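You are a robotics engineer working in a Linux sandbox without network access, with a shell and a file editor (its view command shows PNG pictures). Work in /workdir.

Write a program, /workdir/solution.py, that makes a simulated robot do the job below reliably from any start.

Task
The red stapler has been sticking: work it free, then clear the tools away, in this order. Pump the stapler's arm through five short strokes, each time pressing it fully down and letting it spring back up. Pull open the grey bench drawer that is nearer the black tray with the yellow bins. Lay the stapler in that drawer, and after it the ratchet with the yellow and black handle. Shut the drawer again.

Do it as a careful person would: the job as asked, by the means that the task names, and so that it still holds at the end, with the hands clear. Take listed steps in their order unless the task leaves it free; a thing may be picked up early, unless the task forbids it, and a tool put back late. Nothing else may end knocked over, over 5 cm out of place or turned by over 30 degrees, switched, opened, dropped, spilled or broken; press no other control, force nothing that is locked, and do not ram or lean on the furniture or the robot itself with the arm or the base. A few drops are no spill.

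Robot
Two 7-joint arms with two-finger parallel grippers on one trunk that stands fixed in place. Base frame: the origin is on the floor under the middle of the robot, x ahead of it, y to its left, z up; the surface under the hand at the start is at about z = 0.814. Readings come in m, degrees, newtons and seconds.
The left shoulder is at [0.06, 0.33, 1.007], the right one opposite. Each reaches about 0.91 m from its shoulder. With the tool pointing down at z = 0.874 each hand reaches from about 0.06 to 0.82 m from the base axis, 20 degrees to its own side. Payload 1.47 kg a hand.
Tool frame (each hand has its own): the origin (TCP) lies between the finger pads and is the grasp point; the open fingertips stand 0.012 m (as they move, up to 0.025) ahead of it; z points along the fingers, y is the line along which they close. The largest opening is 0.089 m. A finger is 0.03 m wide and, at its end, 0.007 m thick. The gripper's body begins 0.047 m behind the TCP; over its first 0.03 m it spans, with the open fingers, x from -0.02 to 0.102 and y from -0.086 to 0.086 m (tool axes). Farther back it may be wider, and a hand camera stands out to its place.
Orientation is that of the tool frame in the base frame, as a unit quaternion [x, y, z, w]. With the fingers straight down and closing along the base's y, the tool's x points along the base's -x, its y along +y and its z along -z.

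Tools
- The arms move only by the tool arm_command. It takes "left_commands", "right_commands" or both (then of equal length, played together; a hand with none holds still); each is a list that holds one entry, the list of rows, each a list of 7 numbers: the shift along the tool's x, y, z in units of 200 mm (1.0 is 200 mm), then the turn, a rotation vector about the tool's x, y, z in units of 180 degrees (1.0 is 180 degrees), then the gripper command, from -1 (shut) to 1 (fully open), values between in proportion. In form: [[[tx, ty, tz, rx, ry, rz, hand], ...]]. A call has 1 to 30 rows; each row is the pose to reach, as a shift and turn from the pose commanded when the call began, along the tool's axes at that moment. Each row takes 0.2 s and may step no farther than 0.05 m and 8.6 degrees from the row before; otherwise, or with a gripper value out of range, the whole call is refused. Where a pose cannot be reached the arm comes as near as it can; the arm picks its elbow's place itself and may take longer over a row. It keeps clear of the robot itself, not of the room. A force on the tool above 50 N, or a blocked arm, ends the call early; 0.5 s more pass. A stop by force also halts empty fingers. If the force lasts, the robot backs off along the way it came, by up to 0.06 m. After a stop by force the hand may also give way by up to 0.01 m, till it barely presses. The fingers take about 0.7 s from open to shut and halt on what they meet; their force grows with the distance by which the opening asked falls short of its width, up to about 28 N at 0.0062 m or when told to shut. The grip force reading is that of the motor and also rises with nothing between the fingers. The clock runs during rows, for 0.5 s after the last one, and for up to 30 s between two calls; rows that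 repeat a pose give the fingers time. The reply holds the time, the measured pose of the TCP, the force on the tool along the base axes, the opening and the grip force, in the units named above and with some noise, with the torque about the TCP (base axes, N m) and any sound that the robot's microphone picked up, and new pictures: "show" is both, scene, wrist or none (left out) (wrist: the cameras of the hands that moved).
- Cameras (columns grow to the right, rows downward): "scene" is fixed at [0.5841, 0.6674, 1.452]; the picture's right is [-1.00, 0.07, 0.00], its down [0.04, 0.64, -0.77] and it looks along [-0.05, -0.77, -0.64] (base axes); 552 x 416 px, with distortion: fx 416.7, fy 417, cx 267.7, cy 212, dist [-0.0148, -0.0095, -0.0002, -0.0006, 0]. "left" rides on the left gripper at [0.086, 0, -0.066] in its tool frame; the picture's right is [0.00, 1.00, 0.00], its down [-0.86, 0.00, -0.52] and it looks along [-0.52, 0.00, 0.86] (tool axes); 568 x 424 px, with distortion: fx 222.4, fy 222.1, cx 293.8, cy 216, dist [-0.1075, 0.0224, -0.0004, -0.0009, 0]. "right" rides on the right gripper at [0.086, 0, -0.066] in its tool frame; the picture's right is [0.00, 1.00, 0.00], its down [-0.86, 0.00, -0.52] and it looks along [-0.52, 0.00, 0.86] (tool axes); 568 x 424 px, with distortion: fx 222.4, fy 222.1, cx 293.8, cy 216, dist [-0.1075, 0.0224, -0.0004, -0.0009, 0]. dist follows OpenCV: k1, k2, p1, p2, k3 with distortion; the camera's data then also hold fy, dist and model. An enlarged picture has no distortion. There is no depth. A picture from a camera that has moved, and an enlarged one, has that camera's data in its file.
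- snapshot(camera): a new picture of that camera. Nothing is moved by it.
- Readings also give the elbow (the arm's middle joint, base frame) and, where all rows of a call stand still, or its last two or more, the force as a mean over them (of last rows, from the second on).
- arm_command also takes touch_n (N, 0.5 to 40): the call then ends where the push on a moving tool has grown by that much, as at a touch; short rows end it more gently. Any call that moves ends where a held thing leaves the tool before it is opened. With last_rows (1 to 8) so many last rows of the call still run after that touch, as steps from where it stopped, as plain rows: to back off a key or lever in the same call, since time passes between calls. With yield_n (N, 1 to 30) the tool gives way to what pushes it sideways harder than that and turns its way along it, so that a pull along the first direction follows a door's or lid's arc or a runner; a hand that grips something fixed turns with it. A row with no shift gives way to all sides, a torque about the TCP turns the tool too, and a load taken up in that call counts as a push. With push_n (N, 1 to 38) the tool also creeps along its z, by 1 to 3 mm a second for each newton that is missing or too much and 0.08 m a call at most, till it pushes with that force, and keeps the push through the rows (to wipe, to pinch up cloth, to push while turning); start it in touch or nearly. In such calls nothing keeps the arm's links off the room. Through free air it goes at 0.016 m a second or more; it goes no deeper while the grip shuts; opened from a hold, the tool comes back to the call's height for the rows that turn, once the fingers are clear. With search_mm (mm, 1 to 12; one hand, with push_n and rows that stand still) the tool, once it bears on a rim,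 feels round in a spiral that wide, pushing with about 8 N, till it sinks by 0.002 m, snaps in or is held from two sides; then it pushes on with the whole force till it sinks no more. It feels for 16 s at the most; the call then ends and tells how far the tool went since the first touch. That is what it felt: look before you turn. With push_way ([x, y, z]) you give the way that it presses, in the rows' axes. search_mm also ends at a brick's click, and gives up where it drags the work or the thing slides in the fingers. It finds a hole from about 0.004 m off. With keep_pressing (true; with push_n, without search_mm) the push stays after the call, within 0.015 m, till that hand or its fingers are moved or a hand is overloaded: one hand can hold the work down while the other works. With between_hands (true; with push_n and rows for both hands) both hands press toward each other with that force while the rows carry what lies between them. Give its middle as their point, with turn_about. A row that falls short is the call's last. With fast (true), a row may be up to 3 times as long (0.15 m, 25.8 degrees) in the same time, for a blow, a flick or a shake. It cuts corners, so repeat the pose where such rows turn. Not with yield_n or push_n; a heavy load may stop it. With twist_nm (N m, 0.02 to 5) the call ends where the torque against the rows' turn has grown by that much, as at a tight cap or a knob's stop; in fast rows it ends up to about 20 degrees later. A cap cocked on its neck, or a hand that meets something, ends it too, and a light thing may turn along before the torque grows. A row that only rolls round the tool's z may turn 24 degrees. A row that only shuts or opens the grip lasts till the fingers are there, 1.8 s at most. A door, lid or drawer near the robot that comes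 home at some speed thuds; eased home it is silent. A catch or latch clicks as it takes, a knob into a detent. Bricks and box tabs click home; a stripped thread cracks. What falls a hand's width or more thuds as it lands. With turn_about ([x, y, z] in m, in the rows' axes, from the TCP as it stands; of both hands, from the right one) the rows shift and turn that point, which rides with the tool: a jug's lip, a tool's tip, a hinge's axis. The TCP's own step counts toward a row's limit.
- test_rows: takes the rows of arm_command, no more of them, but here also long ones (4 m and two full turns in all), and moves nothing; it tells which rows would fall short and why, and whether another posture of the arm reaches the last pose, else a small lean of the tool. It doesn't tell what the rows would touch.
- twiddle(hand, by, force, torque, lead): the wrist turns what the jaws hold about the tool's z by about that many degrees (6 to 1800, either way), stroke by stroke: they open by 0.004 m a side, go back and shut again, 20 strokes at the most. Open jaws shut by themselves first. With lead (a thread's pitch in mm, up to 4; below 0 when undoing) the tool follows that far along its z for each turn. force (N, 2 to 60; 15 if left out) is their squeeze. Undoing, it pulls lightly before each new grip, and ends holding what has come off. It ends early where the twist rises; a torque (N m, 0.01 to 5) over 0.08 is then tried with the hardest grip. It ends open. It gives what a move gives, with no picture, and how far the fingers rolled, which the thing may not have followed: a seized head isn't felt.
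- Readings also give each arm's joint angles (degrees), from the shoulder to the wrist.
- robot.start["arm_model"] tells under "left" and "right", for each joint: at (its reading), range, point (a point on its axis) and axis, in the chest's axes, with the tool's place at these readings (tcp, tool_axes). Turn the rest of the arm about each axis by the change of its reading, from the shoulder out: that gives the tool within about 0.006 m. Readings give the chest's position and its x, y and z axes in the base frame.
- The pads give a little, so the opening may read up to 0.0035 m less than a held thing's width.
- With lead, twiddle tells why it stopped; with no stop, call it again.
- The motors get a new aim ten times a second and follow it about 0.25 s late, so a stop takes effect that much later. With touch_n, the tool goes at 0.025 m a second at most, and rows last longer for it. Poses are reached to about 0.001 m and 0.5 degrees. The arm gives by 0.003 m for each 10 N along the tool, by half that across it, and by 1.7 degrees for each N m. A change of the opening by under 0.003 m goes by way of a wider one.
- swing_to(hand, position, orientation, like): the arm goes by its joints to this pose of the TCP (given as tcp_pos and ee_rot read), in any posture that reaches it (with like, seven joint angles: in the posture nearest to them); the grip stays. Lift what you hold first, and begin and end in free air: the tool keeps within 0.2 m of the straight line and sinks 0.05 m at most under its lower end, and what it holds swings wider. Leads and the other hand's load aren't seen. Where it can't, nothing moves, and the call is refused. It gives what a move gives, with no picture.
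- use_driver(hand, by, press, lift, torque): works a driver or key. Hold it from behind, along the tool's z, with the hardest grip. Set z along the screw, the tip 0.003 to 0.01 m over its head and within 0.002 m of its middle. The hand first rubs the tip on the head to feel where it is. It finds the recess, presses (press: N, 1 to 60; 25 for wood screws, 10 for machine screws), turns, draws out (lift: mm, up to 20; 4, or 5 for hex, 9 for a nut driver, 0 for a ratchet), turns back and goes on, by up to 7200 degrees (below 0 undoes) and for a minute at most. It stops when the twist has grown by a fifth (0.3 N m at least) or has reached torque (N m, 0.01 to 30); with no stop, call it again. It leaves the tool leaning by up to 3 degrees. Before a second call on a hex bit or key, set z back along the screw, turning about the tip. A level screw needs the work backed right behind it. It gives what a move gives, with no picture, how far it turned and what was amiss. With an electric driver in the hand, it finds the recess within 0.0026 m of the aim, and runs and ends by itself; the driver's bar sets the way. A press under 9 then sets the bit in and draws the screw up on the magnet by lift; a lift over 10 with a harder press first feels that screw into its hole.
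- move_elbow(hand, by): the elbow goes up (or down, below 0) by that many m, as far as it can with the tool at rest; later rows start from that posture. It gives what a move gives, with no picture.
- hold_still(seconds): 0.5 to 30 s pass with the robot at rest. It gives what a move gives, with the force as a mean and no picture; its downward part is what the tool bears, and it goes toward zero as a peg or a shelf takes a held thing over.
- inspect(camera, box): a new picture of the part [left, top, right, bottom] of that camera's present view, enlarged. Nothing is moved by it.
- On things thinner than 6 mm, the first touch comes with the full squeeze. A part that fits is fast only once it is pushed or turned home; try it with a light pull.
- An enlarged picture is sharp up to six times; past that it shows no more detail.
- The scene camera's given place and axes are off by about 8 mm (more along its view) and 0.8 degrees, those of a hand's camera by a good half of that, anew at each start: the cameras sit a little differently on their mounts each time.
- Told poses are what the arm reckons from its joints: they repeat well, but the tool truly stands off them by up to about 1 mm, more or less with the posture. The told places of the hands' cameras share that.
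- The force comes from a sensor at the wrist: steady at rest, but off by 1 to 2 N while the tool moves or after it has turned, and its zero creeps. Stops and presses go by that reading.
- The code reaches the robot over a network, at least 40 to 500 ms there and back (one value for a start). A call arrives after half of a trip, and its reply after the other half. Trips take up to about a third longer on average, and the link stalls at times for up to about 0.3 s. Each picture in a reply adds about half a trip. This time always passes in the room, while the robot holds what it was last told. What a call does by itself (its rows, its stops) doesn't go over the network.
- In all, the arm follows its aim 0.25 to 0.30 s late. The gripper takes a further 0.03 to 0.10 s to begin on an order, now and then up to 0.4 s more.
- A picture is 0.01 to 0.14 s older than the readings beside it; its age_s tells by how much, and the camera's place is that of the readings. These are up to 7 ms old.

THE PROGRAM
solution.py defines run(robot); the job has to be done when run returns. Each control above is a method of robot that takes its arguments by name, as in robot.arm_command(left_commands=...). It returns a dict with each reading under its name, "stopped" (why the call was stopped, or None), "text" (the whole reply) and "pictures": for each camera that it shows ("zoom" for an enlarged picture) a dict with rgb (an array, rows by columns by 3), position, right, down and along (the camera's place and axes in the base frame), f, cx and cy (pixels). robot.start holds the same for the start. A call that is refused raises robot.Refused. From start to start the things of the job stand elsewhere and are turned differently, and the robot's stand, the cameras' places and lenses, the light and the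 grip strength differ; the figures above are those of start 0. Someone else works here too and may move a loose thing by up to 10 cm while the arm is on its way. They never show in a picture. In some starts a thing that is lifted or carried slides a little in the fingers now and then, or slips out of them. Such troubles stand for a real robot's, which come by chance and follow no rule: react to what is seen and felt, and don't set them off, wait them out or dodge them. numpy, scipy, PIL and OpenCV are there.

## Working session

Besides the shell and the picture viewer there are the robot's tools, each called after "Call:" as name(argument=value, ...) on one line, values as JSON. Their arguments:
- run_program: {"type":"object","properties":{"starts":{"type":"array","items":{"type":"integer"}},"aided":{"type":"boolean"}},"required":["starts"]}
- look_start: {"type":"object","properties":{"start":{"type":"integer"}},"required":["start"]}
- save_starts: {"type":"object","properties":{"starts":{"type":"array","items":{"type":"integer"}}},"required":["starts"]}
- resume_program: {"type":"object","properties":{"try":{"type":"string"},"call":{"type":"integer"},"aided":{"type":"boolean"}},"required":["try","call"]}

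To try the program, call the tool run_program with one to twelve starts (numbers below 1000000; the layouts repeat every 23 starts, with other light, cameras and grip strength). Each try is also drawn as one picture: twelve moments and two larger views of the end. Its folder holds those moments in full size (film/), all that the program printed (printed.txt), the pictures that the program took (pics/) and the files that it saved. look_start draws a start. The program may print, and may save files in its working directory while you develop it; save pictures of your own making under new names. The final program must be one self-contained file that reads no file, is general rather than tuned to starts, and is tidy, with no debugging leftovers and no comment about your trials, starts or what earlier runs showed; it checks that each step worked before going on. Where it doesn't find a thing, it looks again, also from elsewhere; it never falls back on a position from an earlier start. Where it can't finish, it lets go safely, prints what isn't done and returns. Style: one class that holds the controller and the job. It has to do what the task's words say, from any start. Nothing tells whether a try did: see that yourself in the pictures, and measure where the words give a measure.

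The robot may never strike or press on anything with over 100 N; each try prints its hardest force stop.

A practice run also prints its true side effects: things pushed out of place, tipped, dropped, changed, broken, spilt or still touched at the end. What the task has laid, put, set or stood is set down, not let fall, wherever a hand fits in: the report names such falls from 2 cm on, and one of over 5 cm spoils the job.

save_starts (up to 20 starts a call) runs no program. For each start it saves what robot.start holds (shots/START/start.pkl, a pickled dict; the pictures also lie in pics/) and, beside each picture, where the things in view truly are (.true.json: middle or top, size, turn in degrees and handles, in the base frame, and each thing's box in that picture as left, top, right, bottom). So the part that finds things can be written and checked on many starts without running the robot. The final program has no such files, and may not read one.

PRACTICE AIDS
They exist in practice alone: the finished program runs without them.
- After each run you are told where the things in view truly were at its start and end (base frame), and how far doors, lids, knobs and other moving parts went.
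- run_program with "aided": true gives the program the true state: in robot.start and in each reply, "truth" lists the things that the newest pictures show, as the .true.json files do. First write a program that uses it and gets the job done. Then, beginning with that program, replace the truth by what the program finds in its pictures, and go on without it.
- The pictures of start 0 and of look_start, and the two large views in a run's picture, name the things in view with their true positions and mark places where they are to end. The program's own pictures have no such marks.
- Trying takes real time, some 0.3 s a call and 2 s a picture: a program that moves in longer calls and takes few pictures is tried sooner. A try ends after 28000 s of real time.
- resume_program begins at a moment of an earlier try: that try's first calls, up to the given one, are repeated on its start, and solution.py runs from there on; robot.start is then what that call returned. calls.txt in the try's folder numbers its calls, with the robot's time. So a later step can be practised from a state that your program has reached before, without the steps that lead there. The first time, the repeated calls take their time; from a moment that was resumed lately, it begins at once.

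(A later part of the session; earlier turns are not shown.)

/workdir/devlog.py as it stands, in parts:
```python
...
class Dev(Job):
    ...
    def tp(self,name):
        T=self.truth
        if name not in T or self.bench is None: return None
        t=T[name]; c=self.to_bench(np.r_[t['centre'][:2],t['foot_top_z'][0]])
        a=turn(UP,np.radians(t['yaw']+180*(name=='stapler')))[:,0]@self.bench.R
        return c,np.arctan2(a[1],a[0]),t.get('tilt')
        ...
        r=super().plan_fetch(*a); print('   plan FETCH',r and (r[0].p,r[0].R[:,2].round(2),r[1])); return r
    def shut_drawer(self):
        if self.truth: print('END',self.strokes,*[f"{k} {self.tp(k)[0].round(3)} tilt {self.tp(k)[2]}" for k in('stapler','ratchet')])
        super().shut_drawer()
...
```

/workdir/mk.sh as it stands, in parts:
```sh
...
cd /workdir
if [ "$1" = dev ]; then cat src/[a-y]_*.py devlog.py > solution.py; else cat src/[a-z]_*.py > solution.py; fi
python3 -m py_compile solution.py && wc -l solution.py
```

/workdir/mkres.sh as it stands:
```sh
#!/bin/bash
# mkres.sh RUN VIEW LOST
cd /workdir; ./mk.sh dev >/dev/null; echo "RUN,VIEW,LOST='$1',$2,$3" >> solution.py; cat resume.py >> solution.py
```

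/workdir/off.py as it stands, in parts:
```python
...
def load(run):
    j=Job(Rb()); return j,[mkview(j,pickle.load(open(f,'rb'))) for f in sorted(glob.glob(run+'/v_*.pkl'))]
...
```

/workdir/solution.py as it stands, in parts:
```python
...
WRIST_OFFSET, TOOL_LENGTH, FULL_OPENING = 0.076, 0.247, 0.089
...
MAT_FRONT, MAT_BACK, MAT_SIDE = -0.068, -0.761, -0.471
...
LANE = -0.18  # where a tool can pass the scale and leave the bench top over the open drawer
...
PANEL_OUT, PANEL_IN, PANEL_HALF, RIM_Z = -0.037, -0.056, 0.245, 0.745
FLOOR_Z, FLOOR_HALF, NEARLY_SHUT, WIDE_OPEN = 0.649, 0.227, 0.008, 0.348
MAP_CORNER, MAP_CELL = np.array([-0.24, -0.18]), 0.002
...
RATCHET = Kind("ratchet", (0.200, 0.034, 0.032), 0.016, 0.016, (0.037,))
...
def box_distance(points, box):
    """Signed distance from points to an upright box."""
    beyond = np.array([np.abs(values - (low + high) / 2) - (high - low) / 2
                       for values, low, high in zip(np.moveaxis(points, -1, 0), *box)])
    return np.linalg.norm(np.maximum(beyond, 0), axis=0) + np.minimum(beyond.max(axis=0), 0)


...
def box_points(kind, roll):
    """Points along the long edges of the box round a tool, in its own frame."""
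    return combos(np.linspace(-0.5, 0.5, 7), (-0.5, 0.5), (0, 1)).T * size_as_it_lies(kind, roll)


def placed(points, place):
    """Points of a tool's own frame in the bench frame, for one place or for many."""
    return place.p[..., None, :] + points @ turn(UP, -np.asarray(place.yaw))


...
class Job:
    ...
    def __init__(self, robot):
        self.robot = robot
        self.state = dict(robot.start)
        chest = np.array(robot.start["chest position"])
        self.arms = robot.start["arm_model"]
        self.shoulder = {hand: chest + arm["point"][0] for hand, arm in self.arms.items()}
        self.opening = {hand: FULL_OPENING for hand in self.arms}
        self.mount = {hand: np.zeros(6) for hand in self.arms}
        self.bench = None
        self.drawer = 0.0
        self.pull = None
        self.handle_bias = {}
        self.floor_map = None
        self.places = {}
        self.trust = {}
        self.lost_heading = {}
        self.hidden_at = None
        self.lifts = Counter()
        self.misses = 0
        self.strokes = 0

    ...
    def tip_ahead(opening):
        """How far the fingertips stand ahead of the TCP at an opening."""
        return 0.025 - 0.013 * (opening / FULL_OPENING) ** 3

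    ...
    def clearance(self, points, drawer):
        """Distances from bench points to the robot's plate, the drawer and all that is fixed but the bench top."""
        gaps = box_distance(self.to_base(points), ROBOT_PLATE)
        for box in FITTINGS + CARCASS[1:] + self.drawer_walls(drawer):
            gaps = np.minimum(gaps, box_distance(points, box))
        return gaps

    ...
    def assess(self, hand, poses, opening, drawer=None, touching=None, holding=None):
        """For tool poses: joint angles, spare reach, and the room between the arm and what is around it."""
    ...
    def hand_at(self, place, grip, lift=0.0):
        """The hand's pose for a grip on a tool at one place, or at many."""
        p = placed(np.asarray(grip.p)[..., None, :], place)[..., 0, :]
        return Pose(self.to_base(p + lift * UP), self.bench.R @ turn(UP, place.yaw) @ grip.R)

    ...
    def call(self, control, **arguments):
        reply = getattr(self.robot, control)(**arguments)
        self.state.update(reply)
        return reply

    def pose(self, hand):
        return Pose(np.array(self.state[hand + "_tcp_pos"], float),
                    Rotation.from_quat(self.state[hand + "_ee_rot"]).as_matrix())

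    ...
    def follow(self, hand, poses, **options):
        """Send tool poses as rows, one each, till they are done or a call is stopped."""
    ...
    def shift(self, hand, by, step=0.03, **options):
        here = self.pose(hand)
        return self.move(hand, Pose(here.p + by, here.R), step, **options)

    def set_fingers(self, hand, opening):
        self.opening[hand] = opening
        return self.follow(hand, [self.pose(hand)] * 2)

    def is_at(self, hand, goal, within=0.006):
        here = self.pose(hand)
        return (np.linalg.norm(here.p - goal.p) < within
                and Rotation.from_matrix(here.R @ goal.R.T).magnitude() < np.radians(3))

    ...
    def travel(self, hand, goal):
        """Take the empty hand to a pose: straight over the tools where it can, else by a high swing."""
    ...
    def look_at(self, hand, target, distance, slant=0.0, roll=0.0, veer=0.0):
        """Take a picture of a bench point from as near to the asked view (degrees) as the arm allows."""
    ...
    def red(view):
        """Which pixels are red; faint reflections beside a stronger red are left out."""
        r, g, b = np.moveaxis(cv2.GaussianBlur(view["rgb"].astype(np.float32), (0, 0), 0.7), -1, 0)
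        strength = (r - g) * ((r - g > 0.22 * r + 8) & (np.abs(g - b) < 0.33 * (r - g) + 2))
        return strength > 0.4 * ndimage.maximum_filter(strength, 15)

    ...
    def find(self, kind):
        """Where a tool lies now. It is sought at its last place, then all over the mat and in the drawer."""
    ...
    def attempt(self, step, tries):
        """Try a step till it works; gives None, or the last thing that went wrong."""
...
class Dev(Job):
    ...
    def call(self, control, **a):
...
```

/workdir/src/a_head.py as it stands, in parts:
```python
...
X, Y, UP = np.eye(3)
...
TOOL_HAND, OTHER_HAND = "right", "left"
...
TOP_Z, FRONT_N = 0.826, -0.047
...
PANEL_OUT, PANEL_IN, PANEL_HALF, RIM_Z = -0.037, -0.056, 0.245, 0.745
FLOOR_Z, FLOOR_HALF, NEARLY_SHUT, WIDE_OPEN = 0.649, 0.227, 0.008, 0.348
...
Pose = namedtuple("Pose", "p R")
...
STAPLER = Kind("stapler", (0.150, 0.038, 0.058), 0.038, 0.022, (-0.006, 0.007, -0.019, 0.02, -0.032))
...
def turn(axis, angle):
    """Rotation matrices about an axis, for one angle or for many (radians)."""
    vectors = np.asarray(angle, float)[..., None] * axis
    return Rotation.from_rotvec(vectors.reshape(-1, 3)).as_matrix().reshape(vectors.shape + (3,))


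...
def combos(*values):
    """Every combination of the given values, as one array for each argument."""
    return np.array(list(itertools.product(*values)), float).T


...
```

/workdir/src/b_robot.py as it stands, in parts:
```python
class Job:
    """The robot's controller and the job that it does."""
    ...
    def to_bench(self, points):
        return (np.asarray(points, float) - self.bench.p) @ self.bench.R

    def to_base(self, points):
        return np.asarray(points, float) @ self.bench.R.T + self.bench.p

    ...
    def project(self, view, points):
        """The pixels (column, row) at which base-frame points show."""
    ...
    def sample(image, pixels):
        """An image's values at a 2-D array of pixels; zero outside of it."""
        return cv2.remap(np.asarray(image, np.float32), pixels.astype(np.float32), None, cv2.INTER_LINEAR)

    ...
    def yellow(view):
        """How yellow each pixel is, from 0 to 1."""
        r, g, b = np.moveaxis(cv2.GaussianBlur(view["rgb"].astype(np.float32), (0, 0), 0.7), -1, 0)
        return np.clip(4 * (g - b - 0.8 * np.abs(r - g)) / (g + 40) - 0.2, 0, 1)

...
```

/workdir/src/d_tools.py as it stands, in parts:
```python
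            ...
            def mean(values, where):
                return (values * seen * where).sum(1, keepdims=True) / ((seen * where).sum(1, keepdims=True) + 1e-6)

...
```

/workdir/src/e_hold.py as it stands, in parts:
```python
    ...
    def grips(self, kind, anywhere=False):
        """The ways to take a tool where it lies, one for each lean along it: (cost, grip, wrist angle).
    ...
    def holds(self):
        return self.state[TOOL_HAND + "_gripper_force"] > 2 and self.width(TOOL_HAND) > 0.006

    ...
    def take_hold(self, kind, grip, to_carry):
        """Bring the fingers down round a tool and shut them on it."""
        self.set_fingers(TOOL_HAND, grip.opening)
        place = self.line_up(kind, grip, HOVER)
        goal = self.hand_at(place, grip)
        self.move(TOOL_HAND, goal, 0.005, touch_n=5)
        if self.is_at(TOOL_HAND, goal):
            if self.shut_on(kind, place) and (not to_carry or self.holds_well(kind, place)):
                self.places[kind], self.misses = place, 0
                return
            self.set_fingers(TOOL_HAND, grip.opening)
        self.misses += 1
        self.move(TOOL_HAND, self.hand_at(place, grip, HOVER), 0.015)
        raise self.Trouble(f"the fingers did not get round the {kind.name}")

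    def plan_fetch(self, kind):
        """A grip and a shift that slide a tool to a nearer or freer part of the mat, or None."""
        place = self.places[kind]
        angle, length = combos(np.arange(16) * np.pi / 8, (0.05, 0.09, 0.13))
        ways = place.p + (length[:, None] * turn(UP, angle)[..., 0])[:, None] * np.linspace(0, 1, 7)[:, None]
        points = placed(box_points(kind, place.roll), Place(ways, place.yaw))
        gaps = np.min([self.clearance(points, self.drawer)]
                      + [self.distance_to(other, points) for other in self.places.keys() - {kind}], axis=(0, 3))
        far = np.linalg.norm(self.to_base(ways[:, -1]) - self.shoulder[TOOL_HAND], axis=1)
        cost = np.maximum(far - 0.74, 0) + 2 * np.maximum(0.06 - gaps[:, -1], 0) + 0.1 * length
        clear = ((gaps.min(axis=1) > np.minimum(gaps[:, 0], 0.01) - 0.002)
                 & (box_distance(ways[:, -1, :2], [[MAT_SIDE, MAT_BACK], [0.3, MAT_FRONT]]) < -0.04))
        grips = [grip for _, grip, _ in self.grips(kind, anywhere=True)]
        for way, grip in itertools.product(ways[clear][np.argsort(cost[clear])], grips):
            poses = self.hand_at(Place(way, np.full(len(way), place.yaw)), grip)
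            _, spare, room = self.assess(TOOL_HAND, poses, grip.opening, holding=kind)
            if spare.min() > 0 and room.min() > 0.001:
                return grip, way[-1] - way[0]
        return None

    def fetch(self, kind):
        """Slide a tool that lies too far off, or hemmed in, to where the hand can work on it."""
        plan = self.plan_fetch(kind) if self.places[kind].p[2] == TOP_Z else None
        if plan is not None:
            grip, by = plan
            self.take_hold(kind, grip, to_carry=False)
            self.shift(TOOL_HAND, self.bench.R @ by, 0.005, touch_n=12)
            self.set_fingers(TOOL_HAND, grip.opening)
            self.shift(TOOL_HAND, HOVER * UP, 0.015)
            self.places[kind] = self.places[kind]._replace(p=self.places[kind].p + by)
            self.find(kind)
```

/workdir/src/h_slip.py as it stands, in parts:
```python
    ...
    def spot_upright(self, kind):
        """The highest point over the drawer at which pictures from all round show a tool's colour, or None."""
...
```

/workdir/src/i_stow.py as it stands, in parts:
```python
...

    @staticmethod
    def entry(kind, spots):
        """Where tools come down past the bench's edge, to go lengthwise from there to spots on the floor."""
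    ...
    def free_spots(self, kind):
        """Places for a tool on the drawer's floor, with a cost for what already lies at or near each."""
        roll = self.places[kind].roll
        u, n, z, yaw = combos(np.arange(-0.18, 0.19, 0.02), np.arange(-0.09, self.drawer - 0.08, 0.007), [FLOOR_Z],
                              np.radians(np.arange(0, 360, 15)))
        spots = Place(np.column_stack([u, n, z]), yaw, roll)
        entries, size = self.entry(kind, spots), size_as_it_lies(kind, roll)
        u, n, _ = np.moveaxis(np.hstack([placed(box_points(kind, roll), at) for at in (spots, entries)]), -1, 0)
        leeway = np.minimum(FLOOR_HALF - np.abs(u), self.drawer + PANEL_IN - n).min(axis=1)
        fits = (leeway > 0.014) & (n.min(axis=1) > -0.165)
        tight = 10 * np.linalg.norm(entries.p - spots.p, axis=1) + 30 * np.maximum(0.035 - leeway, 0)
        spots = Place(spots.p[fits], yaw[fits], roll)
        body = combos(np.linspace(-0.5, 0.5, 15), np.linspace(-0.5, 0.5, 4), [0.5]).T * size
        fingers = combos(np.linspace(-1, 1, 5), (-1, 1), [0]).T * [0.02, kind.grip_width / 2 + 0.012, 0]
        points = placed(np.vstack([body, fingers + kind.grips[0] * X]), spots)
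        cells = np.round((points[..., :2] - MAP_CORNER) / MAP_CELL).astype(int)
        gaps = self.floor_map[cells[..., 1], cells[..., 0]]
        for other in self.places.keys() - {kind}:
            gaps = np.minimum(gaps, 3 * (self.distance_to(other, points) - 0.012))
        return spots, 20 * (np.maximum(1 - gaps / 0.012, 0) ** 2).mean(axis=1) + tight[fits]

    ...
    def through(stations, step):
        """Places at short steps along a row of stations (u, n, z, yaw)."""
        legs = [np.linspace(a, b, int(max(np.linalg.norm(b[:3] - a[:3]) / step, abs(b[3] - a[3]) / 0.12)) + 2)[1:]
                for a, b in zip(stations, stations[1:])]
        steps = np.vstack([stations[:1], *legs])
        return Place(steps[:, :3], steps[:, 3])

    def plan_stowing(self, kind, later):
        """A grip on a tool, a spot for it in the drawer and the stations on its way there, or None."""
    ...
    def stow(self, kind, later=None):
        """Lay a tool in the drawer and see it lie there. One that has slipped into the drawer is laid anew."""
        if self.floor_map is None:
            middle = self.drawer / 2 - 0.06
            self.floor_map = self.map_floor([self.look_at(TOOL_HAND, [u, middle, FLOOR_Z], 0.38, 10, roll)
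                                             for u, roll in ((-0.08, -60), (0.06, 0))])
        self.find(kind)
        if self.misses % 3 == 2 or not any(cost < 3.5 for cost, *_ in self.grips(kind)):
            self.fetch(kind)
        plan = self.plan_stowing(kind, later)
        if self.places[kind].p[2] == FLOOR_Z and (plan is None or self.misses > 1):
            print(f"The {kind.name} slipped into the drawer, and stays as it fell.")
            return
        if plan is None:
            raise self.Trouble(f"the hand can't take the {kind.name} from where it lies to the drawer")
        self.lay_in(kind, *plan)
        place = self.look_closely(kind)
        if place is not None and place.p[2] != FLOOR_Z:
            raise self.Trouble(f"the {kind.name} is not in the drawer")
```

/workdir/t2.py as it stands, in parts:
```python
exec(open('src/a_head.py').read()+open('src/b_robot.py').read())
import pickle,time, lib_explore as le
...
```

```bash
cd /workdir && ls runs/034_start323/*.pkl | tail -1; grep "see.*ratchet" runs/034_start323/log.txt | tail -4 | cut -c1-90; cat > utest.py <<'E'
import glob,pickle,json,types,numpy as np
from PIL import Image
from scipy import ndimage
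m=types.ModuleType('m'); exec(''.join(open(f).read() for f in sorted(glob.glob('src/[a-y]_*.py'))),m.__dict__)
d=pickle.load(open('runs/034_start323/v_19.pkl','rb'))
class R: start=pickle.load(open('shots/0/start.pkl','rb'))
j=m.Job(R); j.bench=m.Pose(*d['bench']); j.mount=d['mount']; j.drawer=d['drawer']
V=[]
for n in (143,146,148,150):
    f=glob.glob(f'runs/033_start323/pics/{n}_right.json')[0]; v=json.load(open(f)); v={k:np.array(x) if isinstance(x,list) else x for k,x in v.items()}
    v['rgb']=np.array(Image.open(f[:-4]+'png').convert('RGB')); v['hand']='right'; v.setdefault('f',v.get('fx')); V.append(v); print(j.to_bench(v['position']).round(2))
it=iter(V); j.look_at=lambda *a:next(it)
print('top',j.spot_upright(m.RATCHET))
g=np.stack(np.meshgrid(np.arange(-0.28,0.28,0.005),np.arange(-0.1,0.3,0.005),np.arange(0.65,0.85,0.005),indexing='ij'),-1)
votes=sum(j.sample(j.yellow(v)>0.5,j.project(v,j.to_base(g.reshape(len(g),-1,3)))) for v in V).reshape(g.shape[:3])
for th in (3,3.9):
    lab,n=ndimage.label(votes>=th)
    for k in range(1,n+1): P=g[lab==k]; print(th,len(P),P.mean(0).round(3),P[:,2].min().round(3),P[:,2].max().round(3))
print('true',j.to_bench([0.709,0.024,0.703]),j.to_bench([0.699,0.055,0.665]))
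E
python3 utest.py
```

```text
runs/034_start323/v_26.pkl
   see 21 look_at ratchet [-0.3373 -0.0868  0.826 ] -6 roll 0.0 dip 0.00 trust 0.60 err [ 
   see 22 line_up ratchet [-0.3372 -0.086   0.826 ] -7 roll 0.0 dip 0.00 trust 0.60 err [ 
   see 23 holds_well ratchet [-0.3343 -0.086   0.826 ] -7 roll 0.0 dip 0.00 trust 0.60 err
   see 24 look_at ratchet [-0.0991  0.2043  0.649 ] 15 roll 0.0 dip 0.00 trust 0.60 err [-
[-0.17  0.02  1.07]
[-0.17  0.13  1.07]
[-0.03  0.03  1.06]
[-0.03  0.13  1.07]
top [-0.05282609  0.06343478  0.76293478]
3 174 [-0.115  0.027  0.71 ] 0.66 0.75
3 182 [-0.05   0.065  0.746] 0.7 0.785
3 1 [-0.06   0.07   0.785] 0.785 0.785
3 1 [-0.04   0.06   0.705] 0.705 0.705
3.9 105 [-0.115  0.028  0.713] 0.685 0.745
3.9 109 [-0.051  0.065  0.75 ] 0.71 0.785
3.9 1 [-0.05   0.075  0.755] 0.755 0.755
true [-0.11418212  0.02212973  0.703     ] [-0.09939858  0.05115466  0.665     ]
```

```bash
cd /workdir && cp -r src src_v5 && cat > src/h_slip.py <<'E'
    # ------------------------------------------------------------------ a tool that has fallen aslant in the drawer

    def spot_aslant(self, kind):
        """The points over the drawer's floor at which pictures from all round show a tool's colour."""
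        columns = combos(np.arange(-0.28, 0.28, 0.005), np.arange(FRONT_N, self.drawer, 0.005), [0]).T
        points = columns + np.arange(FLOOR_Z + 0.05, TOP_Z + 0.03, 0.005)[:, None, None] * UP
        votes = np.zeros(points.shape[:2])
        for u, n in itertools.product((-0.17, 0.0), (0.02, 0.13)):
            view = self.look_at(TOOL_HAND, [u, n, RIM_Z], 0.32)
            colour = self.red(view) if kind is STAPLER else self.yellow(view) > 0.5
            votes += self.sample(colour, self.project(view, self.to_base(points)))
        return points[votes >= max(3, np.sort(votes, axis=None)[-40])]

    def tip_over(self, kind):
        """Nudge the raised end of a tool sideways, toward the drawer's middle, so that it comes to lie."""
        found = self.spot_aslant(kind)
        if len(found) < 40:
            return
        top = found[found[:, 2] >= np.percentile(found[:, 2], 70)].mean(axis=0)
        heading, spin, tilt, lean = np.radians(combos(range(0, 360, 30), range(0, 360, 45), (0, 15, 30), (0, -20, 20)))
        ways = turn(UP, heading)[..., 0]
        R = self.bench.R @ turn(X, -tilt) @ turn(Y, lean) @ turn(UP, heading + spin) @ turn(X, np.pi)
        aims = self.to_base(top - 0.03 * UP) - self.tip_ahead(0) * R[..., 2]
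        cost = (np.linalg.norm((top + 0.1 * ways)[:, :2] - [0, self.drawer / 2 - 0.08], axis=1)
                + 3 * np.abs(ways @ (top - found.mean(axis=0))) + 0.1 * np.isin(heading, self.nudges)
                + 0.02 * (tilt + np.abs(lean) + np.abs(np.cos(spin))))
        ways = ways @ self.bench.R.T
        for along, lift in ((-0.055, 0.1), (-0.055, 0.05), (-0.055, 0), (0, 0), (0.04, 0), (0.08, 0), (0.08, 0.05)):
            _, spare, room = self.assess(TOOL_HAND, Pose(aims + along * ways + lift * UP, R), 0.0)
            cost[(spare < 0.002) | (room < 0.002)] = np.inf
        best = cost.argmin()
        if np.isfinite(cost[best]):
            self.nudges.append(heading[best])
            self.set_fingers(TOOL_HAND, 0.0)
            self.travel(TOOL_HAND, Pose(aims[best] - 0.055 * ways[best] + 0.1 * UP, R[best]))
            self.shift(TOOL_HAND, -0.1 * UP, 0.005, touch_n=5)
            self.shift(TOOL_HAND, 0.135 * ways[best], 0.005, touch_n=8)
            self.shift(TOOL_HAND, 0.1 * UP)
E
sed -i 's/        self.misses = 0\n        self.strokes/X/' src/a_head.py; python3 - <<'E'
p='src/a_head.py'; s=open(p).read()
import glob
for p in glob.glob('src/*.py'):
    s=open(p).read()
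    if '        self.hidden_at = None\n' in s:
        s=s.replace('        self.hidden_at = None\n','        self.hidden_at = None\n        self.nudges = []\n'); open(p,'w').write(s); print(p)
p='src/e_hold.py'; s=open(p).read()
a='''        """Bring the fingers down round a tool and shut them on it."""
'''
b='''        """Bring the fingers down round a tool and shut them on it. In the drawer it may lie on other things."""
'''
s=s.replace(a,b).replace('''        if self.is_at(TOOL_HAND, goal):
            if self.shut_on''','''        if self.is_at(TOOL_HAND, goal, 0.03 if place.p[2] == FLOOR_Z else 0.006):
            if self.shut_on''')
open(p,'w').write(s)
s=open('devlog.py').read()
s=s.replace('''    def shut_drawer(self):''','''    def tip_over(self,k):
        n=len(self.nudges); super().tip_over(k); t=self.tp(k.name)
        print('!! nudge',np.degrees(self.nudges[n:]).round(),'->',t[0].round(3),np.degrees(t[1]).round(),'tilt',t[2],'top',self.truth[k.name]['foot_top_z'][1])
    def spot_aslant(self,k):
        r=super().spot_aslant(k); print('!! aslant',len(r),len(r) and r[:,2].max().round(3)); return r
    def shut_drawer(self):''')
open('devlog.py','w').write(s)
E
./mkres.sh 034_start323 19 RATCHET; python3 -m py_compile solution.py
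```

```text
src/b_robot.py
```

Call:
resume_program(try="033_start323", call=92, aided=true)

```text
start 323: the program ran to its end; ended at 424 s after 99 calls; force stops 0; side effects: ratchet was dropped, not set down; picture: runs/035_start323/film.png
truly, at the start (base frame, m): stapler arm middle [0.722, -0.348, 0.867], turned to -0.0 degrees (shut 0.0, open 9.0); right bench drawer middle [0.945, -0.053, 0.679], slid to 0.0 (shut 0.0, open 0.36); stapler middle [0.723, -0.348, 0.842], turned 172.0 degrees; ratchet middle [0.627, -0.21, 0.842], turned 38.0 degrees; parts bin middle [0.449, -0.638, 0.877], turned -134.0 degrees; parts bin middle [0.568, -0.521, 0.877], turned -135.0 degrees
truly, at the end (base frame, m): stapler arm middle [0.942, -0.19, 0.69], turned to -0.0 degrees (shut 0.0, open 9.0); right bench drawer middle [0.945, -0.053, 0.679], slid to 0.0 (shut 0.0, open 0.36); parts bin middle [0.449, -0.638, 0.877], turned -134.0 degrees; parts bin middle [0.568, -0.521, 0.877], turned -135.0 degrees
truly, parts that move: stapler arm turns from 0 (shut) to 9 (open) degrees: -0 at the start, -0 to 9 on the way, -0 at the end; right bench drawer slides from 0 (shut) to 360 (open) mm: 0 at the start, 0 to 345.7 on the way, 0 at the end; tare key slides from 0 (shut) to 2 (open) mm: -0 at the start, -0 to -0 on the way, -0 at the end; scale power key slides from 0 (shut) to 2 (open) mm: -0 at the start, -0 to -0 on the way, -0 at the end; remote power key slides from 0 (shut) to 2 (open) mm: -0 at the start, -0 to -0 on the way, -0 at the end; down key slides from 0 (shut) to 2 (open) mm: -0 at the start, -0 to -0 on the way, -0 at the end; lift key slides from 0 (shut) to 2 (open) mm: -0 at the start, -0 to -0 on the way, -0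 at the end; come key slides from 0 (shut) to 2 (open) mm: -0 at the start, -0 to -0 on the way, -0 at the end
```

```bash
cd /workdir && ./rep.sh 035
```

```text
035_start323 miss v4 look_at ra; miss v5 look_at ra; miss v6 look_at ra; miss v7 look_at ra; miss v8 look_at ra; miss v9 look_at ra; !! aslant 199 0.784; !! nudge [90.] -> [-0.104 0.019 0.635] -101.0 tilt 120 top 0.769; !! ratchet is nowhere to be seen; miss v14 look_at ra; miss v15 look_at ra; miss v16 look_at ra; miss v17 look_at ra; miss v18 look_at ra; miss v19 look_at ra; miss v20 look_at ra; miss v21 look_at ra; miss v22 look_at ra; miss v23 look_at ra; !! aslant 213 0.779; !! nudge [330.] -> [-0.045 -0.009 0.637] -145.0 tilt 126 top 0.686; !! ratchet is nowhere to be seen; miss v28 look_at ra; ERR v29 look_at ra  [-2.8 3.9 12. ] -0.1; ERR v30 look_at ra  [-3.6 5.4 12. ] -1.6; plan None; END 5 stapler [-0.099 0.051 0.649] tilt 0 ratchet [-0.045 -0.009 0.637] tilt 126
```

```bash
cd /workdir && python3 - <<'E'
def sub(p,*pairs):
    s=open(p).read()
    for a,b in pairs:
        assert s.count(a)==1,(p,a); s=s.replace(a,b)
    open(p,'w').write(s)
sub('src/e_hold.py',
('''a nearer or freer part of the mat, or None."""''','''a nearer or freer part of the mat or of the drawer, or None."""'''),
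('''        far = np.linalg.norm(self.to_base(ways[:, -1])''','''        area = [[MAT_SIDE, MAT_BACK], [0.3, MAT_FRONT]]
        if place.p[2] == FLOOR_Z:
            area = [[-FLOOR_HALF, FRONT_N + 0.03], [FLOOR_HALF, self.drawer + PANEL_IN]]
            gaps = np.minimum(gaps, self.floor_gaps(points).min(axis=2))
        far = np.linalg.norm(self.to_base(ways[:, -1])'''),
('''box_distance(ways[:, -1, :2], [[MAT_SIDE, MAT_BACK], [0.3, MAT_FRONT]])''','box_distance(ways[:, -1, :2], area)'),
('if self.places[kind].p[2] == TOP_Z else None','if self.places[kind].p[2] <= TOP_Z else None'))
sub('src/i_stow.py',
('''    @staticmethod
    def entry(''','''    def floor_gaps(self, points):
        cells = (points[..., :2] - MAP_CORNER) / MAP_CELL
        return ndimage.map_coordinates(self.floor_map.T, np.moveaxis(cells, -1, 0), order=0)

    @staticmethod
    def entry('''),
('''        cells = np.round((points[..., :2] - MAP_CORNER) / MAP_CELL).astype(int)
        gaps = self.floor_map[cells[..., 1], cells[..., 0]]
''','''        gaps = self.floor_gaps(points)
'''),
('''        self.find(kind)
        if self.misses % 3 == 2 or not any(cost < 3.5 for cost, *_ in self.grips(kind)):
            self.fetch(kind)
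        plan = self.plan_stowing(kind, later)
        if self.places[kind].p[2] == FLOOR_Z and (plan is None or self.misses > 1):
            print(f"The {kind.name} slipped into the drawer, and stays as it fell.")
''','''        inside, plan = self.find(kind).p[2] == FLOOR_Z, None
        if not inside or self.misses < 4:
            if self.misses % 3 == 2 or not any(cost < 3.5 for cost, *_ in self.grips(kind)):
                self.fetch(kind)
            plan = self.plan_stowing(kind, later)
        if plan is None and inside:
            print(f"The {kind.name} slipped into the drawer, and stays as it fell.")
            self.misses = 0
'''))
E
cat > droplog2.py <<'E'

class Drop(Dev):
    victim=None; laid=False
    def drop_on(self,grip,stations):
        way=self.through(stations,0.02); poses=[Pose(*p) for p in zip(*self.hand_at(way,grip))]
        ok=np.flatnonzero(way.p[:,1]>-0.075); k=int(ok[int(len(ok)*self.rng.random()**1.3)])
        if k>10: self.follow('right',poses[:k-8]); poses=poses[k-8:]; k=8
        poses=poses[:k+2]; here=self.pose('right'); g=float(2*self.opening['right']/FULL_OPENING-1)
        rows=[[*((p.p-here.p)@here.R/0.2).tolist(),*(Rotation.from_matrix(here.R.T@p.R).as_rotvec()/np.pi).tolist(),g if i<k else 1] for i,p in enumerate(poses)]
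        self.call('arm_command',right_commands=[rows]); self.set_fingers('right',0.0); self.call('snapshot',camera='right')
        t=self.tp(self.inhand); print('!! DROPPED',self.inhand,'at',self.to_bench(poses[k].p)[:2].round(2),'->',t[0].round(3),np.degrees(t[1]).round(),'tilt',t[2],'top',self.truth[self.inhand]['foot_top_z'][1])
    def carry(self,grip,stations,step,**o):
        if self.inhand==self.victim and step==0.02 and self.holds():
            self.victim=None; self.drop_on(grip,stations); return False
        return super().carry(grip,stations,step,**o)
    def lay_in(self,*a):
        super().lay_in(*a); self.laid=True
    def redrop(self,kind):
        place=self.find(kind); e=self.entry(kind,place); h=TOP_Z+0.045
        for (_,grip,_),dy in itertools.product(self.grips(kind)[:6],(self.rng.uniform(-1.2,1.2),0)):
            y=place.yaw
            st=np.array([[*place.p[:2],FLOOR_Z+0.035,y],[*e.p[:2],FLOOR_Z+0.035,y],[*e.p[:2],h,y],[LANE,0.02,h,y+dy],[LANE,FRONT_N-0.06,h,y+dy]])
            q,spare,room=self.assess('right',self.hand_at(self.through(st,0.02),grip),kind.grip_width,holding=kind)
            if spare.min()>0 and room.min()>0.002 and np.abs(np.diff(q,axis=0)).max()<40 and self.clearance(placed(box_points(kind,place.roll),self.through(st[2:],0.02)),self.drawer).min()>0.005:
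                self.take_hold(kind,grip,True); del self.places[kind]
                if self.carry(grip,st,0.02): self.drop_on(grip,st[:1:-1])
                a=self.pose('right').R@grip.R[0]@self.bench.R; self.lost_heading[kind]=np.arctan2(a[1],a[0])
                self.lifts[kind]=1; self.nudges=[]; return True
            h=TOP_Z+0.105
        print('!! no redrop')
    def run(self):
        self.attempt(self.survey,2); self.attempt(self.open_drawer,3)
        for kind,later,n in ((STAPLER,RATCHET,1),(RATCHET,None,4)):
            self.victim=kind.name
            for k in range(n):
                self.laid=False; tr=self.attempt(lambda:self.stow(kind,later),7); t=self.tp(kind.name)
                print('!! RESULT',kind.name,'FAIL' if tr else 'laid' if self.laid else 'STAYS','tilt',t[2])
                if tr or not self.laid: break
                try:
                    if k==n-1 or not self.redrop(kind): break
                except self.Trouble: break
def run(robot):
    j=Drop(robot); j.truth={t['name']:t for t in robot.start.get('truth') or []}
    j.rng=np.random.default_rng(int(robot.start['pictures']['scene']['rgb'].sum()))
    out=sys.stdout; sys.stdout=open('log.txt','w',buffering=1)
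    try: j.run()
    finally: sys.stdout=out
E
cat > droprep.sh <<'E'
#!/bin/bash
for d in runs/$1_*; do echo "${d:5} $(cat $d/printed.txt | tail -3) $(grep -h '^!!\|plan None\|FETCH\|left the tool' $d/log.txt | sed -n '/DROPPED/,$p' | sed 's/(array.*//; s/.*left the tool.*/LEFT/; s/!! TROUBLE the //; s/ at \[[^]]*\] ->//; s/!! //; /did not get to the drawer/d; /nowhere/d; /^aslant/d; s/fingers did not get round.*/miss/; s/stapler/S/; s/ratchet/R/; s/DROPPED/\n  /; s/RESULT .//; s/  */ /g' | paste -sd';' | sed 's/;;/\n/g; s/^;/\n/')"; done
E
chmod +x droprep.sh; ./mk.sh dev; cat droplog2.py >> solution.py; python3 -m py_compile solution.py
```

```text
1339 solution.py
```

Call:
run_program(starts=[323,313,314,315,316,318,320,322], aided=true)

```text
start 323: the program ran to its end; ended at 511 s after 244 calls; force stops 0; side effects: ratchet was dropped, not set down; stapler was dropped, not set down; stapler was let fall 24 cm into its place; ratchet was let fall 22 cm into its place; picture: runs/036_start323/film.png
truly, at the start (base frame, m): stapler arm middle [0.722, -0.348, 0.867], turned to -0.0 degrees (shut 0.0, open 9.0); right bench drawer middle [0.945, -0.053, 0.679], slid to 0.0 (shut 0.0, open 0.36); stapler middle [0.723, -0.348, 0.842], turned 172.0 degrees; ratchet middle [0.627, -0.21, 0.842], turned 38.0 degrees; parts bin middle [0.449, -0.638, 0.877], turned -134.0 degrees; parts bin middle [0.568, -0.521, 0.877], turned -135.0 degrees
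truly, at the end (base frame, m): stapler arm middle [0.699, 0.052, 0.69], turned to -0.0 degrees (shut 0.0, open 9.0); right bench drawer middle [0.7, 0.192, 0.679], slid to 0.347 (shut 0.0, open 0.36); stapler middle [0.7, 0.053, 0.665], turned -150.0 degrees; bench drawer2 top [0.765, 0.128, 0.649], turned -135.0 degrees; ratchet middle [0.588, 0.171, 0.665], turned 61.0 degrees; pliers middle [0.615, 0.106, 0.657], turned -131.0 degrees; hex key middle [0.551, 0.172, 0.651], turned -135.0 degrees; tare key middle [0.829, -0.051, 0.869], slid to -0.0 (shut 0.0, open 0.002); scale power key middle [0.857, -0.023, 0.869], slid to -0.0 (shut 0.0, open 0.002); cross screwdriver middle [0.749, 0.271, 0.664], turned -138.0 degrees; spanner middle [0.706, 0.328, 0.653], turned -132.0 degrees
truly, parts that move: stapler arm turns from 0 (shut) to 9 (open) degrees: -0 at the start, -0 to -0 on the way, -0 at the end; right bench drawer slides from 0 (shut) to 360 (open) mm: 0 at the start, 0 to 347.4 on the way, 347 at the end; tare key slides from 0 (shut) to 2 (open) mm: -0 at the start, -0 to -0 on the way, -0 at the end; scale power key slides from 0 (shut) to 2 (open) mm: -0 at the start, -0 to -0 on the way, -0 at the end; remote power key slides from 0 (shut) to 2 (open) mm: -0 at the start, -0 to -0 on the way, -0 at the end; down key slides from 0 (shut) to 2 (open) mm: -0 at the start, -0 to -0 on the way, -0 at the end; lift key slides from 0 (shut) to 2 (open) mm: -0 at the start, -0 to -0 on the way, -0 at the end

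start 313: the program ran to its end; ended at 263 s after 120 calls; force stops 0; side effects: ratchet was dropped, not set down; stapler was dropped, not set down; stapler was let fall 22 cm into its place; ratchet was let fall 23 cm into its place; picture: runs/036_start313/film.png
truly, at the start (base frame, m): stapler arm middle [0.782, -0.193, 0.867], turned to -0.0 degrees (shut 0.0, open 9.0); right bench drawer middle [0.945, 0.018, 0.679], slid to 0.0 (shut 0.0, open 0.36); stapler middle [0.783, -0.194, 0.842], turned 145.0 degrees; ratchet middle [0.709, -0.387, 0.842], turned 146.0 degrees; parts bin middle [0.568, -0.45, 0.877], turned -135.0 degrees
truly, at the end (base frame, m): stapler arm middle [0.686, 0.107, 0.69], turned to -0.0 degrees (shut 0.0, open 9.0); right bench drawer middle [0.702, 0.262, 0.679], slid to 0.345 (shut 0.0, open 0.36); stapler middle [0.687, 0.107, 0.665], turned -165.0 degrees; bench drawer2 top [0.766, 0.197, 0.649], turned -135.0 degrees; ratchet middle [0.639, 0.132, 0.716], turned -121.0 degrees; tare key middle [0.829, 0.019, 0.869], slid to -0.0 (shut 0.0, open 0.002); scale power key middle [0.857, 0.048, 0.869], slid to -0.0 (shut 0.0, open 0.002); pliers middle [0.616, 0.175, 0.657], turned -131.0 degrees; hex key middle [0.552, 0.241, 0.651], turned -135.0 degrees; parts scale middle [0.983, 0.028, 0.863], turned -135.0 degrees; cross screwdriver middle [0.75, 0.34, 0.664], turned -138.0 degrees
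truly, parts that move: stapler arm turns from 0 (shut) to 9 (open) degrees: -0 at the start, -0 to -0 on the way, -0 at the end; right bench drawer slides from 0 (shut) to 360 (open) mm: 0 at the start, 0 to 345 on the way, 345 at the end; tare key slides from 0 (shut) to 2 (open) mm: -0 at the start, -0 to -0 on the way, -0 at the end; scale power key slides from 0 (shut) to 2 (open) mm: -0 at the start, -0 to -0 on the way, -0 at the end; remote power key slides from 0 (shut) to 2 (open) mm: -0 at the start, -0 to -0 on the way, -0 at the end; down key slides from 0 (shut) to 2 (open) mm: -0 at the start, -0 to -0 on the way, -0 at the end; lift key slides from 0 (shut) to 2 (open) mm: -0 at the start, -0 to -0 on the way, -0 at the end; come key slides from 0 (shut) to 2 (open) mm: -0 at the start, -0 to -0 on the way, -0 at the end

start 314: the program ran to its end; ended at 579 s after 309 calls; force stops 0; side effects: stapler was dropped, not set down; ratchet was dropped, not set down; stapler was let fall 21 cm into its place; ratchet was let fall 18 cm into its place; picture: runs/036_start314/film.png
truly, at the start (base frame, m): stapler arm middle [0.556, -0.288, 0.867], turned to -0.0 degrees (shut 0.0, open 9.0); right bench drawer middle [0.875, -0.053, 0.679], slid to 0.0 (shut 0.0, open 0.36); stapler middle [0.555, -0.289, 0.842], turned 52.0 degrees; ratchet middle [0.698, -0.388, 0.842], turned 70.0 degrees; parts bin middle [0.497, -0.521, 0.877], turned -135.0 degrees
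truly, at the end (base frame, m): stapler arm middle [0.633, 0.05, 0.69], turned to -0.0 degrees (shut 0.0, open 9.0); right bench drawer middle [0.63, 0.192, 0.679], slid to 0.3459 (shut 0.0, open 0.36); stapler middle [0.633, 0.048, 0.665], turned 75.0 degrees; bench drawer2 top [0.695, 0.127, 0.649], turned -135.0 degrees; ratchet middle [0.595, 0.008, 0.709], turned 87.0 degrees; tare key middle [0.758, -0.051, 0.869], slid to -0.0 (shut 0.0, open 0.002); scale power key middle [0.787, -0.023, 0.869], slid to -0.0 (shut 0.0, open 0.002); pliers middle [0.545, 0.105, 0.657], turned -131.0 degrees; hex key middle [0.481, 0.171, 0.651], turned -135.0 degrees; cross screwdriver middle [0.679, 0.27, 0.664], turned -138.0 degrees; spanner middle [0.636, 0.327, 0.653], turned -132.0 degrees; parts scale middle [0.912, -0.042, 0.863], turned -135.0 degrees
truly, parts that move: stapler arm turns from 0 (shut) to 9 (open) degrees: -0 at the start, -0 to -0 on the way, -0 at the end; right bench drawer slides from 0 (shut) to 360 (open) mm: 0 at the start, 0 to 345.9 on the way, 345.9 at the end; tare key slides from 0 (shut) to 2 (open) mm: -0 at the start, -0 to -0 on the way, -0 at the end; remote power key slides from 0 (shut) to 2 (open) mm: -0 at the start, -0 to -0 on the way, -0 at the end; scale power key slides from 0 (shut) to 2 (open) mm: -0 at the start, -0 to -0 on the way, -0 at the end; down key slides from 0 (shut) to 2 (open) mm: -0 at the start, -0 to -0 on the way, -0 at the end; lift key slides from 0 (shut) to 2 (open) mm: -0 at the start, -0 to -0 on the way, -0 at the end; come key slides from 0 (shut) to 2 (open) mm: -0 at the start, -0 to -0 on the way, -0 at the end

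start 315: the program ran to its end; ended at 190 s after 81 calls; force stops 0; side effects: ratchet was dropped, not set down; stapler was dropped, not set down; stapler was let fall 21 cm into its place; ratchet was let fall 18 cm into its place; picture: runs/036_start315/film.png
truly, at the start (base frame, m): stapler arm middle [0.579, -0.184, 0.867], turned to -0.0 degrees (shut 0.0, open 9.0); right bench drawer middle [0.91, -0.018, 0.679], slid to 0.0 (shut 0.0, open 0.36); stapler middle [0.58, -0.184, 0.842], turned -153.0 degrees; ratchet middle [0.69, -0.374, 0.842], turned 70.0 degrees
truly, at the end (base frame, m): stapler arm middle [0.655, 0.041, 0.69], turned to -0.0 degrees (shut 0.0, open 9.0); right bench drawer middle [0.666, 0.226, 0.679], slid to 0.3449 (shut 0.0, open 0.36); stapler middle [0.655, 0.043, 0.665], turned -75.0 degrees; bench drawer2 top [0.731, 0.162, 0.649], turned -135.0 degrees; ratchet middle [0.554, 0.067, 0.673], turned -47.0 degrees; tare key middle [0.794, -0.016, 0.869], slid to -0.0 (shut 0.0, open 0.002); scale power key middle [0.822, 0.013, 0.869], slid to -0.0 (shut 0.0, open 0.002); pliers middle [0.582, 0.139, 0.657], turned -133.0 degrees; hex key middle [0.517, 0.206, 0.651], turned -135.0 degrees
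truly, parts that move: stapler arm turns from 0 (shut) to 9 (open) degrees: -0 at the start, -0 to -0 on the way, -0 at the end; right bench drawer slides from 0 (shut) to 360 (open) mm: 0 at the start, 0 to 344.9 on the way, 344.9 at the end; tare key slides from 0 (shut) to 2 (open) mm: -0 at the start, -0 to -0 on the way, -0 at the end; scale power key slides from 0 (shut) to 2 (open) mm: -0 at the start, -0 to -0 on the way, -0 at the end; remote power key slides from 0 (shut) to 2 (open) mm: -0 at the start, -0 to -0 on the way, -0 at the end; down key slides from 0 (shut) to 2 (open) mm: -0 at the start, -0 to -0 on the way, -0 at the end; lift key slides from 0 (shut) to 2 (open) mm: -0 at the start, -0 to -0 on the way, -0 at the end

start 316: the program ran to its end; ended at 201 s after 93 calls; force stops 0; side effects: ratchet was dropped, not set down; ratchet was let fall 21 cm into its place; picture: runs/036_start316/film.png
truly, at the start (base frame, m): stapler arm middle [0.557, -0.132, 0.867], turned to -0.0 degrees (shut 0.0, open 9.0); right bench drawer middle [0.875, 0.018, 0.679], slid to 0.0 (shut 0.0, open 0.36); stapler middle [0.557, -0.134, 0.842], turned 62.0 degrees; ratchet middle [0.681, -0.3, 0.842], turned 57.0 degrees; parts bin middle [0.497, -0.45, 0.877], turned -135.0 degrees
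truly, at the end (base frame, m): stapler arm middle [0.628, 0.124, 0.69], turned to -0.0 degrees (shut 0.0, open 9.0); right bench drawer middle [0.631, 0.262, 0.679], slid to 0.3451 (shut 0.0, open 0.36); stapler middle [0.628, 0.123, 0.665], turned 56.0 degrees; bench drawer2 top [0.695, 0.197, 0.649], turned -135.0 degrees; ratchet middle [0.703, 0.128, 0.665], turned -100.0 degrees; tare key middle [0.758, 0.02, 0.869], slid to -0.0 (shut 0.0, open 0.002); scale power key middle [0.787, 0.048, 0.869], slid to -0.0 (shut 0.0, open 0.002); parts scale middle [0.912, 0.028, 0.863], turned -135.0 degrees; pliers middle [0.545, 0.175, 0.657], turned -131.0 degrees; hex key middle [0.481, 0.242, 0.651], turned -135.0 degrees; cross screwdriver middle [0.679, 0.341, 0.664], turned -138.0 degrees; bolt middle [1.036, 0.248, 0.839], turned 21.0 degrees; spanner middle [0.637, 0.397, 0.653], turned -132.0 degrees; bolt middle [1.053, 0.215, 0.839], turned -134.0 degrees
truly, parts that move: stapler arm turns from 0 (shut) to 9 (open) degrees: -0 at the start, -0 to 2.2 on the way, -0 at the end; right bench drawer slides from 0 (shut) to 360 (open) mm: 0 at the start, 0 to 345.4 on the way, 345.1 at the end; tare key slides from 0 (shut) to 2 (open) mm: -0 at the start, -0 to -0 on the way, -0 at the end; remote power key slides from 0 (shut) to 2 (open) mm: -0 at the start, -0 to -0 on the way, -0 at the end; down key slides from 0 (shut) to 2 (open) mm: -0 at the start, -0 to -0 on the way, -0 at the end; scale power key slides from 0 (shut) to 2 (open) mm: -0 at the start, -0 to -0 on the way, -0 at the end; lift key slides from 0 (shut) to 2 (open) mm: -0 at the start, -0 to -0 on the way, -0 at the end; come key slides from 0 (shut) to 2 (open) mm: -0 at the start, -0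 to -0 on the way, -0 at the end

start 318: the program ran to its end; ended at 427 s after 207 calls; force stops 0; side effects: ratchet was dropped, not set down; stapler was dropped, not set down; stapler was let fall 22 cm into its place; ratchet was let fall 22 cm into its place; picture: runs/036_start318/film.png
truly, at the start (base frame, m): stapler arm middle [0.633, -0.143, 0.867], turned to -0.0 degrees (shut 0.0, open 9.0); right bench drawer middle [0.839, -0.018, 0.679], slid to 0.0 (shut 0.0, open 0.36); stapler middle [0.633, -0.142, 0.842], turned -102.0 degrees; ratchet middle [0.562, -0.299, 0.842], turned -68.0 degrees; parts bin middle [0.462, -0.486, 0.877], turned -135.0 degrees
truly, at the end (base frame, m): stapler arm middle [0.589, 0.059, 0.69], turned to -0.0 degrees (shut 0.0, open 9.0); right bench drawer middle [0.599, 0.223, 0.679], slid to 0.3405 (shut 0.0, open 0.36); stapler middle [0.59, 0.061, 0.665], turned -105.0 degrees; bench drawer2 top [0.663, 0.158, 0.649], turned -135.0 degrees; ratchet middle [0.484, 0.192, 0.662], turned -119.0 degrees; hex key middle [0.444, 0.21, 0.651], turned -136.0 degrees; pliers middle [0.528, 0.127, 0.657], turned -133.0 degrees; tare key middle [0.723, -0.016, 0.869], slid to -0.0 (shut 0.0, open 0.002); scale power key middle [0.751, 0.013, 0.869], slid to -0.0 (shut 0.0, open 0.002); cross screwdriver middle [0.647, 0.302, 0.664], turned -139.0 degrees; spanner middle [0.604, 0.359, 0.653], turned -132.0 degrees
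truly, parts that move: stapler arm turns from 0 (shut) to 9 (open) degrees: -0 at the start, -0 to -0 on the way, -0 at the end; right bench drawer slides from 0 (shut) to 360 (open) mm: 0 at the start, 0 to 343.8 on the way, 340.5 at the end; tare key slides from 0 (shut) to 2 (open) mm: -0 at the start, -0 to -0 on the way, -0 at the end; scale power key slides from 0 (shut) to 2 (open) mm: -0 at the start, -0 to -0 on the way, -0 at the end; remote power key slides from 0 (shut) to 2 (open) mm: -0 at the start, -0 to -0 on the way, -0 at the end; down key slides from 0 (shut) to 2 (open) mm: -0 at the start, -0 to -0 on the way, -0 at the end; come key slides from 0 (shut) to 2 (open) mm: -0 at the start, -0 to -0 on the way, -0 at the end; lift key slides from 0 (shut) to 2 (open) mm: -0 at the start, -0 to -0 on the way, -0 at the end

start 320: the program ran to its end; ended at 436 s after 233 calls; force stops 0; side effects: stapler was dropped, not set down; ratchet was dropped, not set down; stapler was let fall 22 cm into its place; ratchet was let fall 15 cm into its place; picture: runs/036_start320/film.png
truly, at the start (base frame, m): stapler arm middle [0.805, -0.231, 0.867], turned to -0.0 degrees (shut 0.0, open 9.0); right bench drawer middle [0.945, 0.018, 0.679], slid to 0.0 (shut 0.0, open 0.36); stapler middle [0.806, -0.232, 0.842], turned 128.0 degrees; ratchet middle [0.557, -0.187, 0.842], turned -134.0 degrees; parts bin middle [0.449, -0.568, 0.877], turned -134.0 degrees; parts bin middle [0.568, -0.45, 0.877], turned -135.0 degrees
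truly, at the end (base frame, m): stapler arm middle [0.695, 0.126, 0.69], turned to -0.0 degrees (shut 0.0, open 9.0); right bench drawer middle [0.703, 0.26, 0.679], slid to 0.3422 (shut 0.0, open 0.36); stapler middle [0.696, 0.126, 0.665], turned -150.0 degrees; bench drawer2 top [0.768, 0.195, 0.649], turned -135.0 degrees; ratchet middle [0.689, 0.056, 0.714], turned -143.0 degrees; tare key middle [0.829, 0.02, 0.869], slid to -0.0 (shut 0.0, open 0.002); scale power key middle [0.857, 0.048, 0.869], slid to -0.0 (shut 0.0, open 0.002); pliers middle [0.618, 0.173, 0.657], turned -131.0 degrees; hex key middle [0.554, 0.24, 0.651], turned -135.0 degrees; cross screwdriver middle [0.752, 0.339, 0.664], turned -138.0 degrees; spanner middle [0.709, 0.395, 0.653], turned -132.0 degrees; parts scale middle [0.983, 0.028, 0.863], turned -135.0 degrees
truly, parts that move: stapler arm turns from 0 (shut) to 9 (open) degrees: -0 at the start, -0 to -0 on the way, -0 at the end; right bench drawer slides from 0 (shut) to 360 (open) mm: 0 at the start, 0 to 342.4 on the way, 342.2 at the end; remote power key slides from 0 (shut) to 2 (open) mm: -0 at the start, -0 to -0 on the way, -0 at the end; tare key slides from 0 (shut) to 2 (open) mm: -0 at the start, -0 to -0 on the way, -0 at the end; down key slides from 0 (shut) to 2 (open) mm: -0 at the start, -0 to -0 on the way, -0 at the end; lift key slides from 0 (shut) to 2 (open) mm: -0 at the start, -0 to -0 on the way, -0 at the end; come key slides from 0 (shut) to 2 (open) mm: -0 at the start, -0 to -0 on the way, -0 at the end; scale power key slides from 0 (shut) to 2 (open) mm: -0 at the start, -0 to -0 on the way, -0 at the end

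start 322: the program ran to its end; ended at 702 s after 319 calls; force stops 0; side effects: stapler was dropped, not set down; ratchet was dropped, not set down; stapler was let fall 22 cm into its place; ratchet was let fall 18 cm into its place; picture: runs/036_start322/film.png
truly, at the start (base frame, m): stapler arm middle [0.636, -0.138, 0.867], turned to -0.0 degrees (shut 0.0, open 9.0); right bench drawer middle [0.875, -0.053, 0.679], slid to 0.0 (shut 0.0, open 0.36); stapler middle [0.636, -0.139, 0.842], turned 75.0 degrees; ratchet middle [0.738, -0.373, 0.842], turned 112.0 degrees
truly, at the end (base frame, m): stapler arm middle [0.664, -0.03, 0.667], turned to -0.0 degrees (shut 0.0, open 9.0); right bench drawer middle [0.632, 0.19, 0.679], slid to 0.3434 (shut 0.0, open 0.36); stapler middle [0.64, -0.036, 0.668], turned 102.0 degrees; bench drawer2 top [0.697, 0.125, 0.649], turned -135.0 degrees; ratchet middle [0.525, 0.01, 0.665], turned -44.0 degrees; tare key middle [0.758, -0.051, 0.869], slid to -0.0 (shut 0.0, open 0.002); scale power key middle [0.787, -0.023, 0.869], slid to -0.0 (shut 0.0, open 0.002); pliers middle [0.548, 0.101, 0.657], turned -134.0 degrees; hex key middle [0.482, 0.17, 0.651], turned -135.0 degrees
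truly, parts that move: stapler arm turns from 0 (shut) to 9 (open) degrees: -0 at the start, -0 to -0 on the way, -0 at the end; right bench drawer slides from 0 (shut) to 360 (open) mm: 0 at the start, 0 to 343.7 on the way, 343.4 at the end; tare key slides from 0 (shut) to 2 (open) mm: -0 at the start, -0 to -0 on the way, -0 at the end; scale power key slides from 0 (shut) to 2 (open) mm: -0 at the start, -0 to -0 on the way, -0 at the end; remote power key slides from 0 (shut) to 2 (open) mm: -0 at the start, -0 to -0 on the way, -0 at the end; down key slides from 0 (shut) to 2 (open) mm: -0 at the start, -0 to -0 on the way, -0 at the end; come key slides from 0 (shut) to 2 (open) mm: -0 at the start, -0 to -0 on the way, -0 at the end; lift key slides from 0 (shut) to 2 (open) mm: -0 at the start, -0 to -0 on the way, -0 at the end
```

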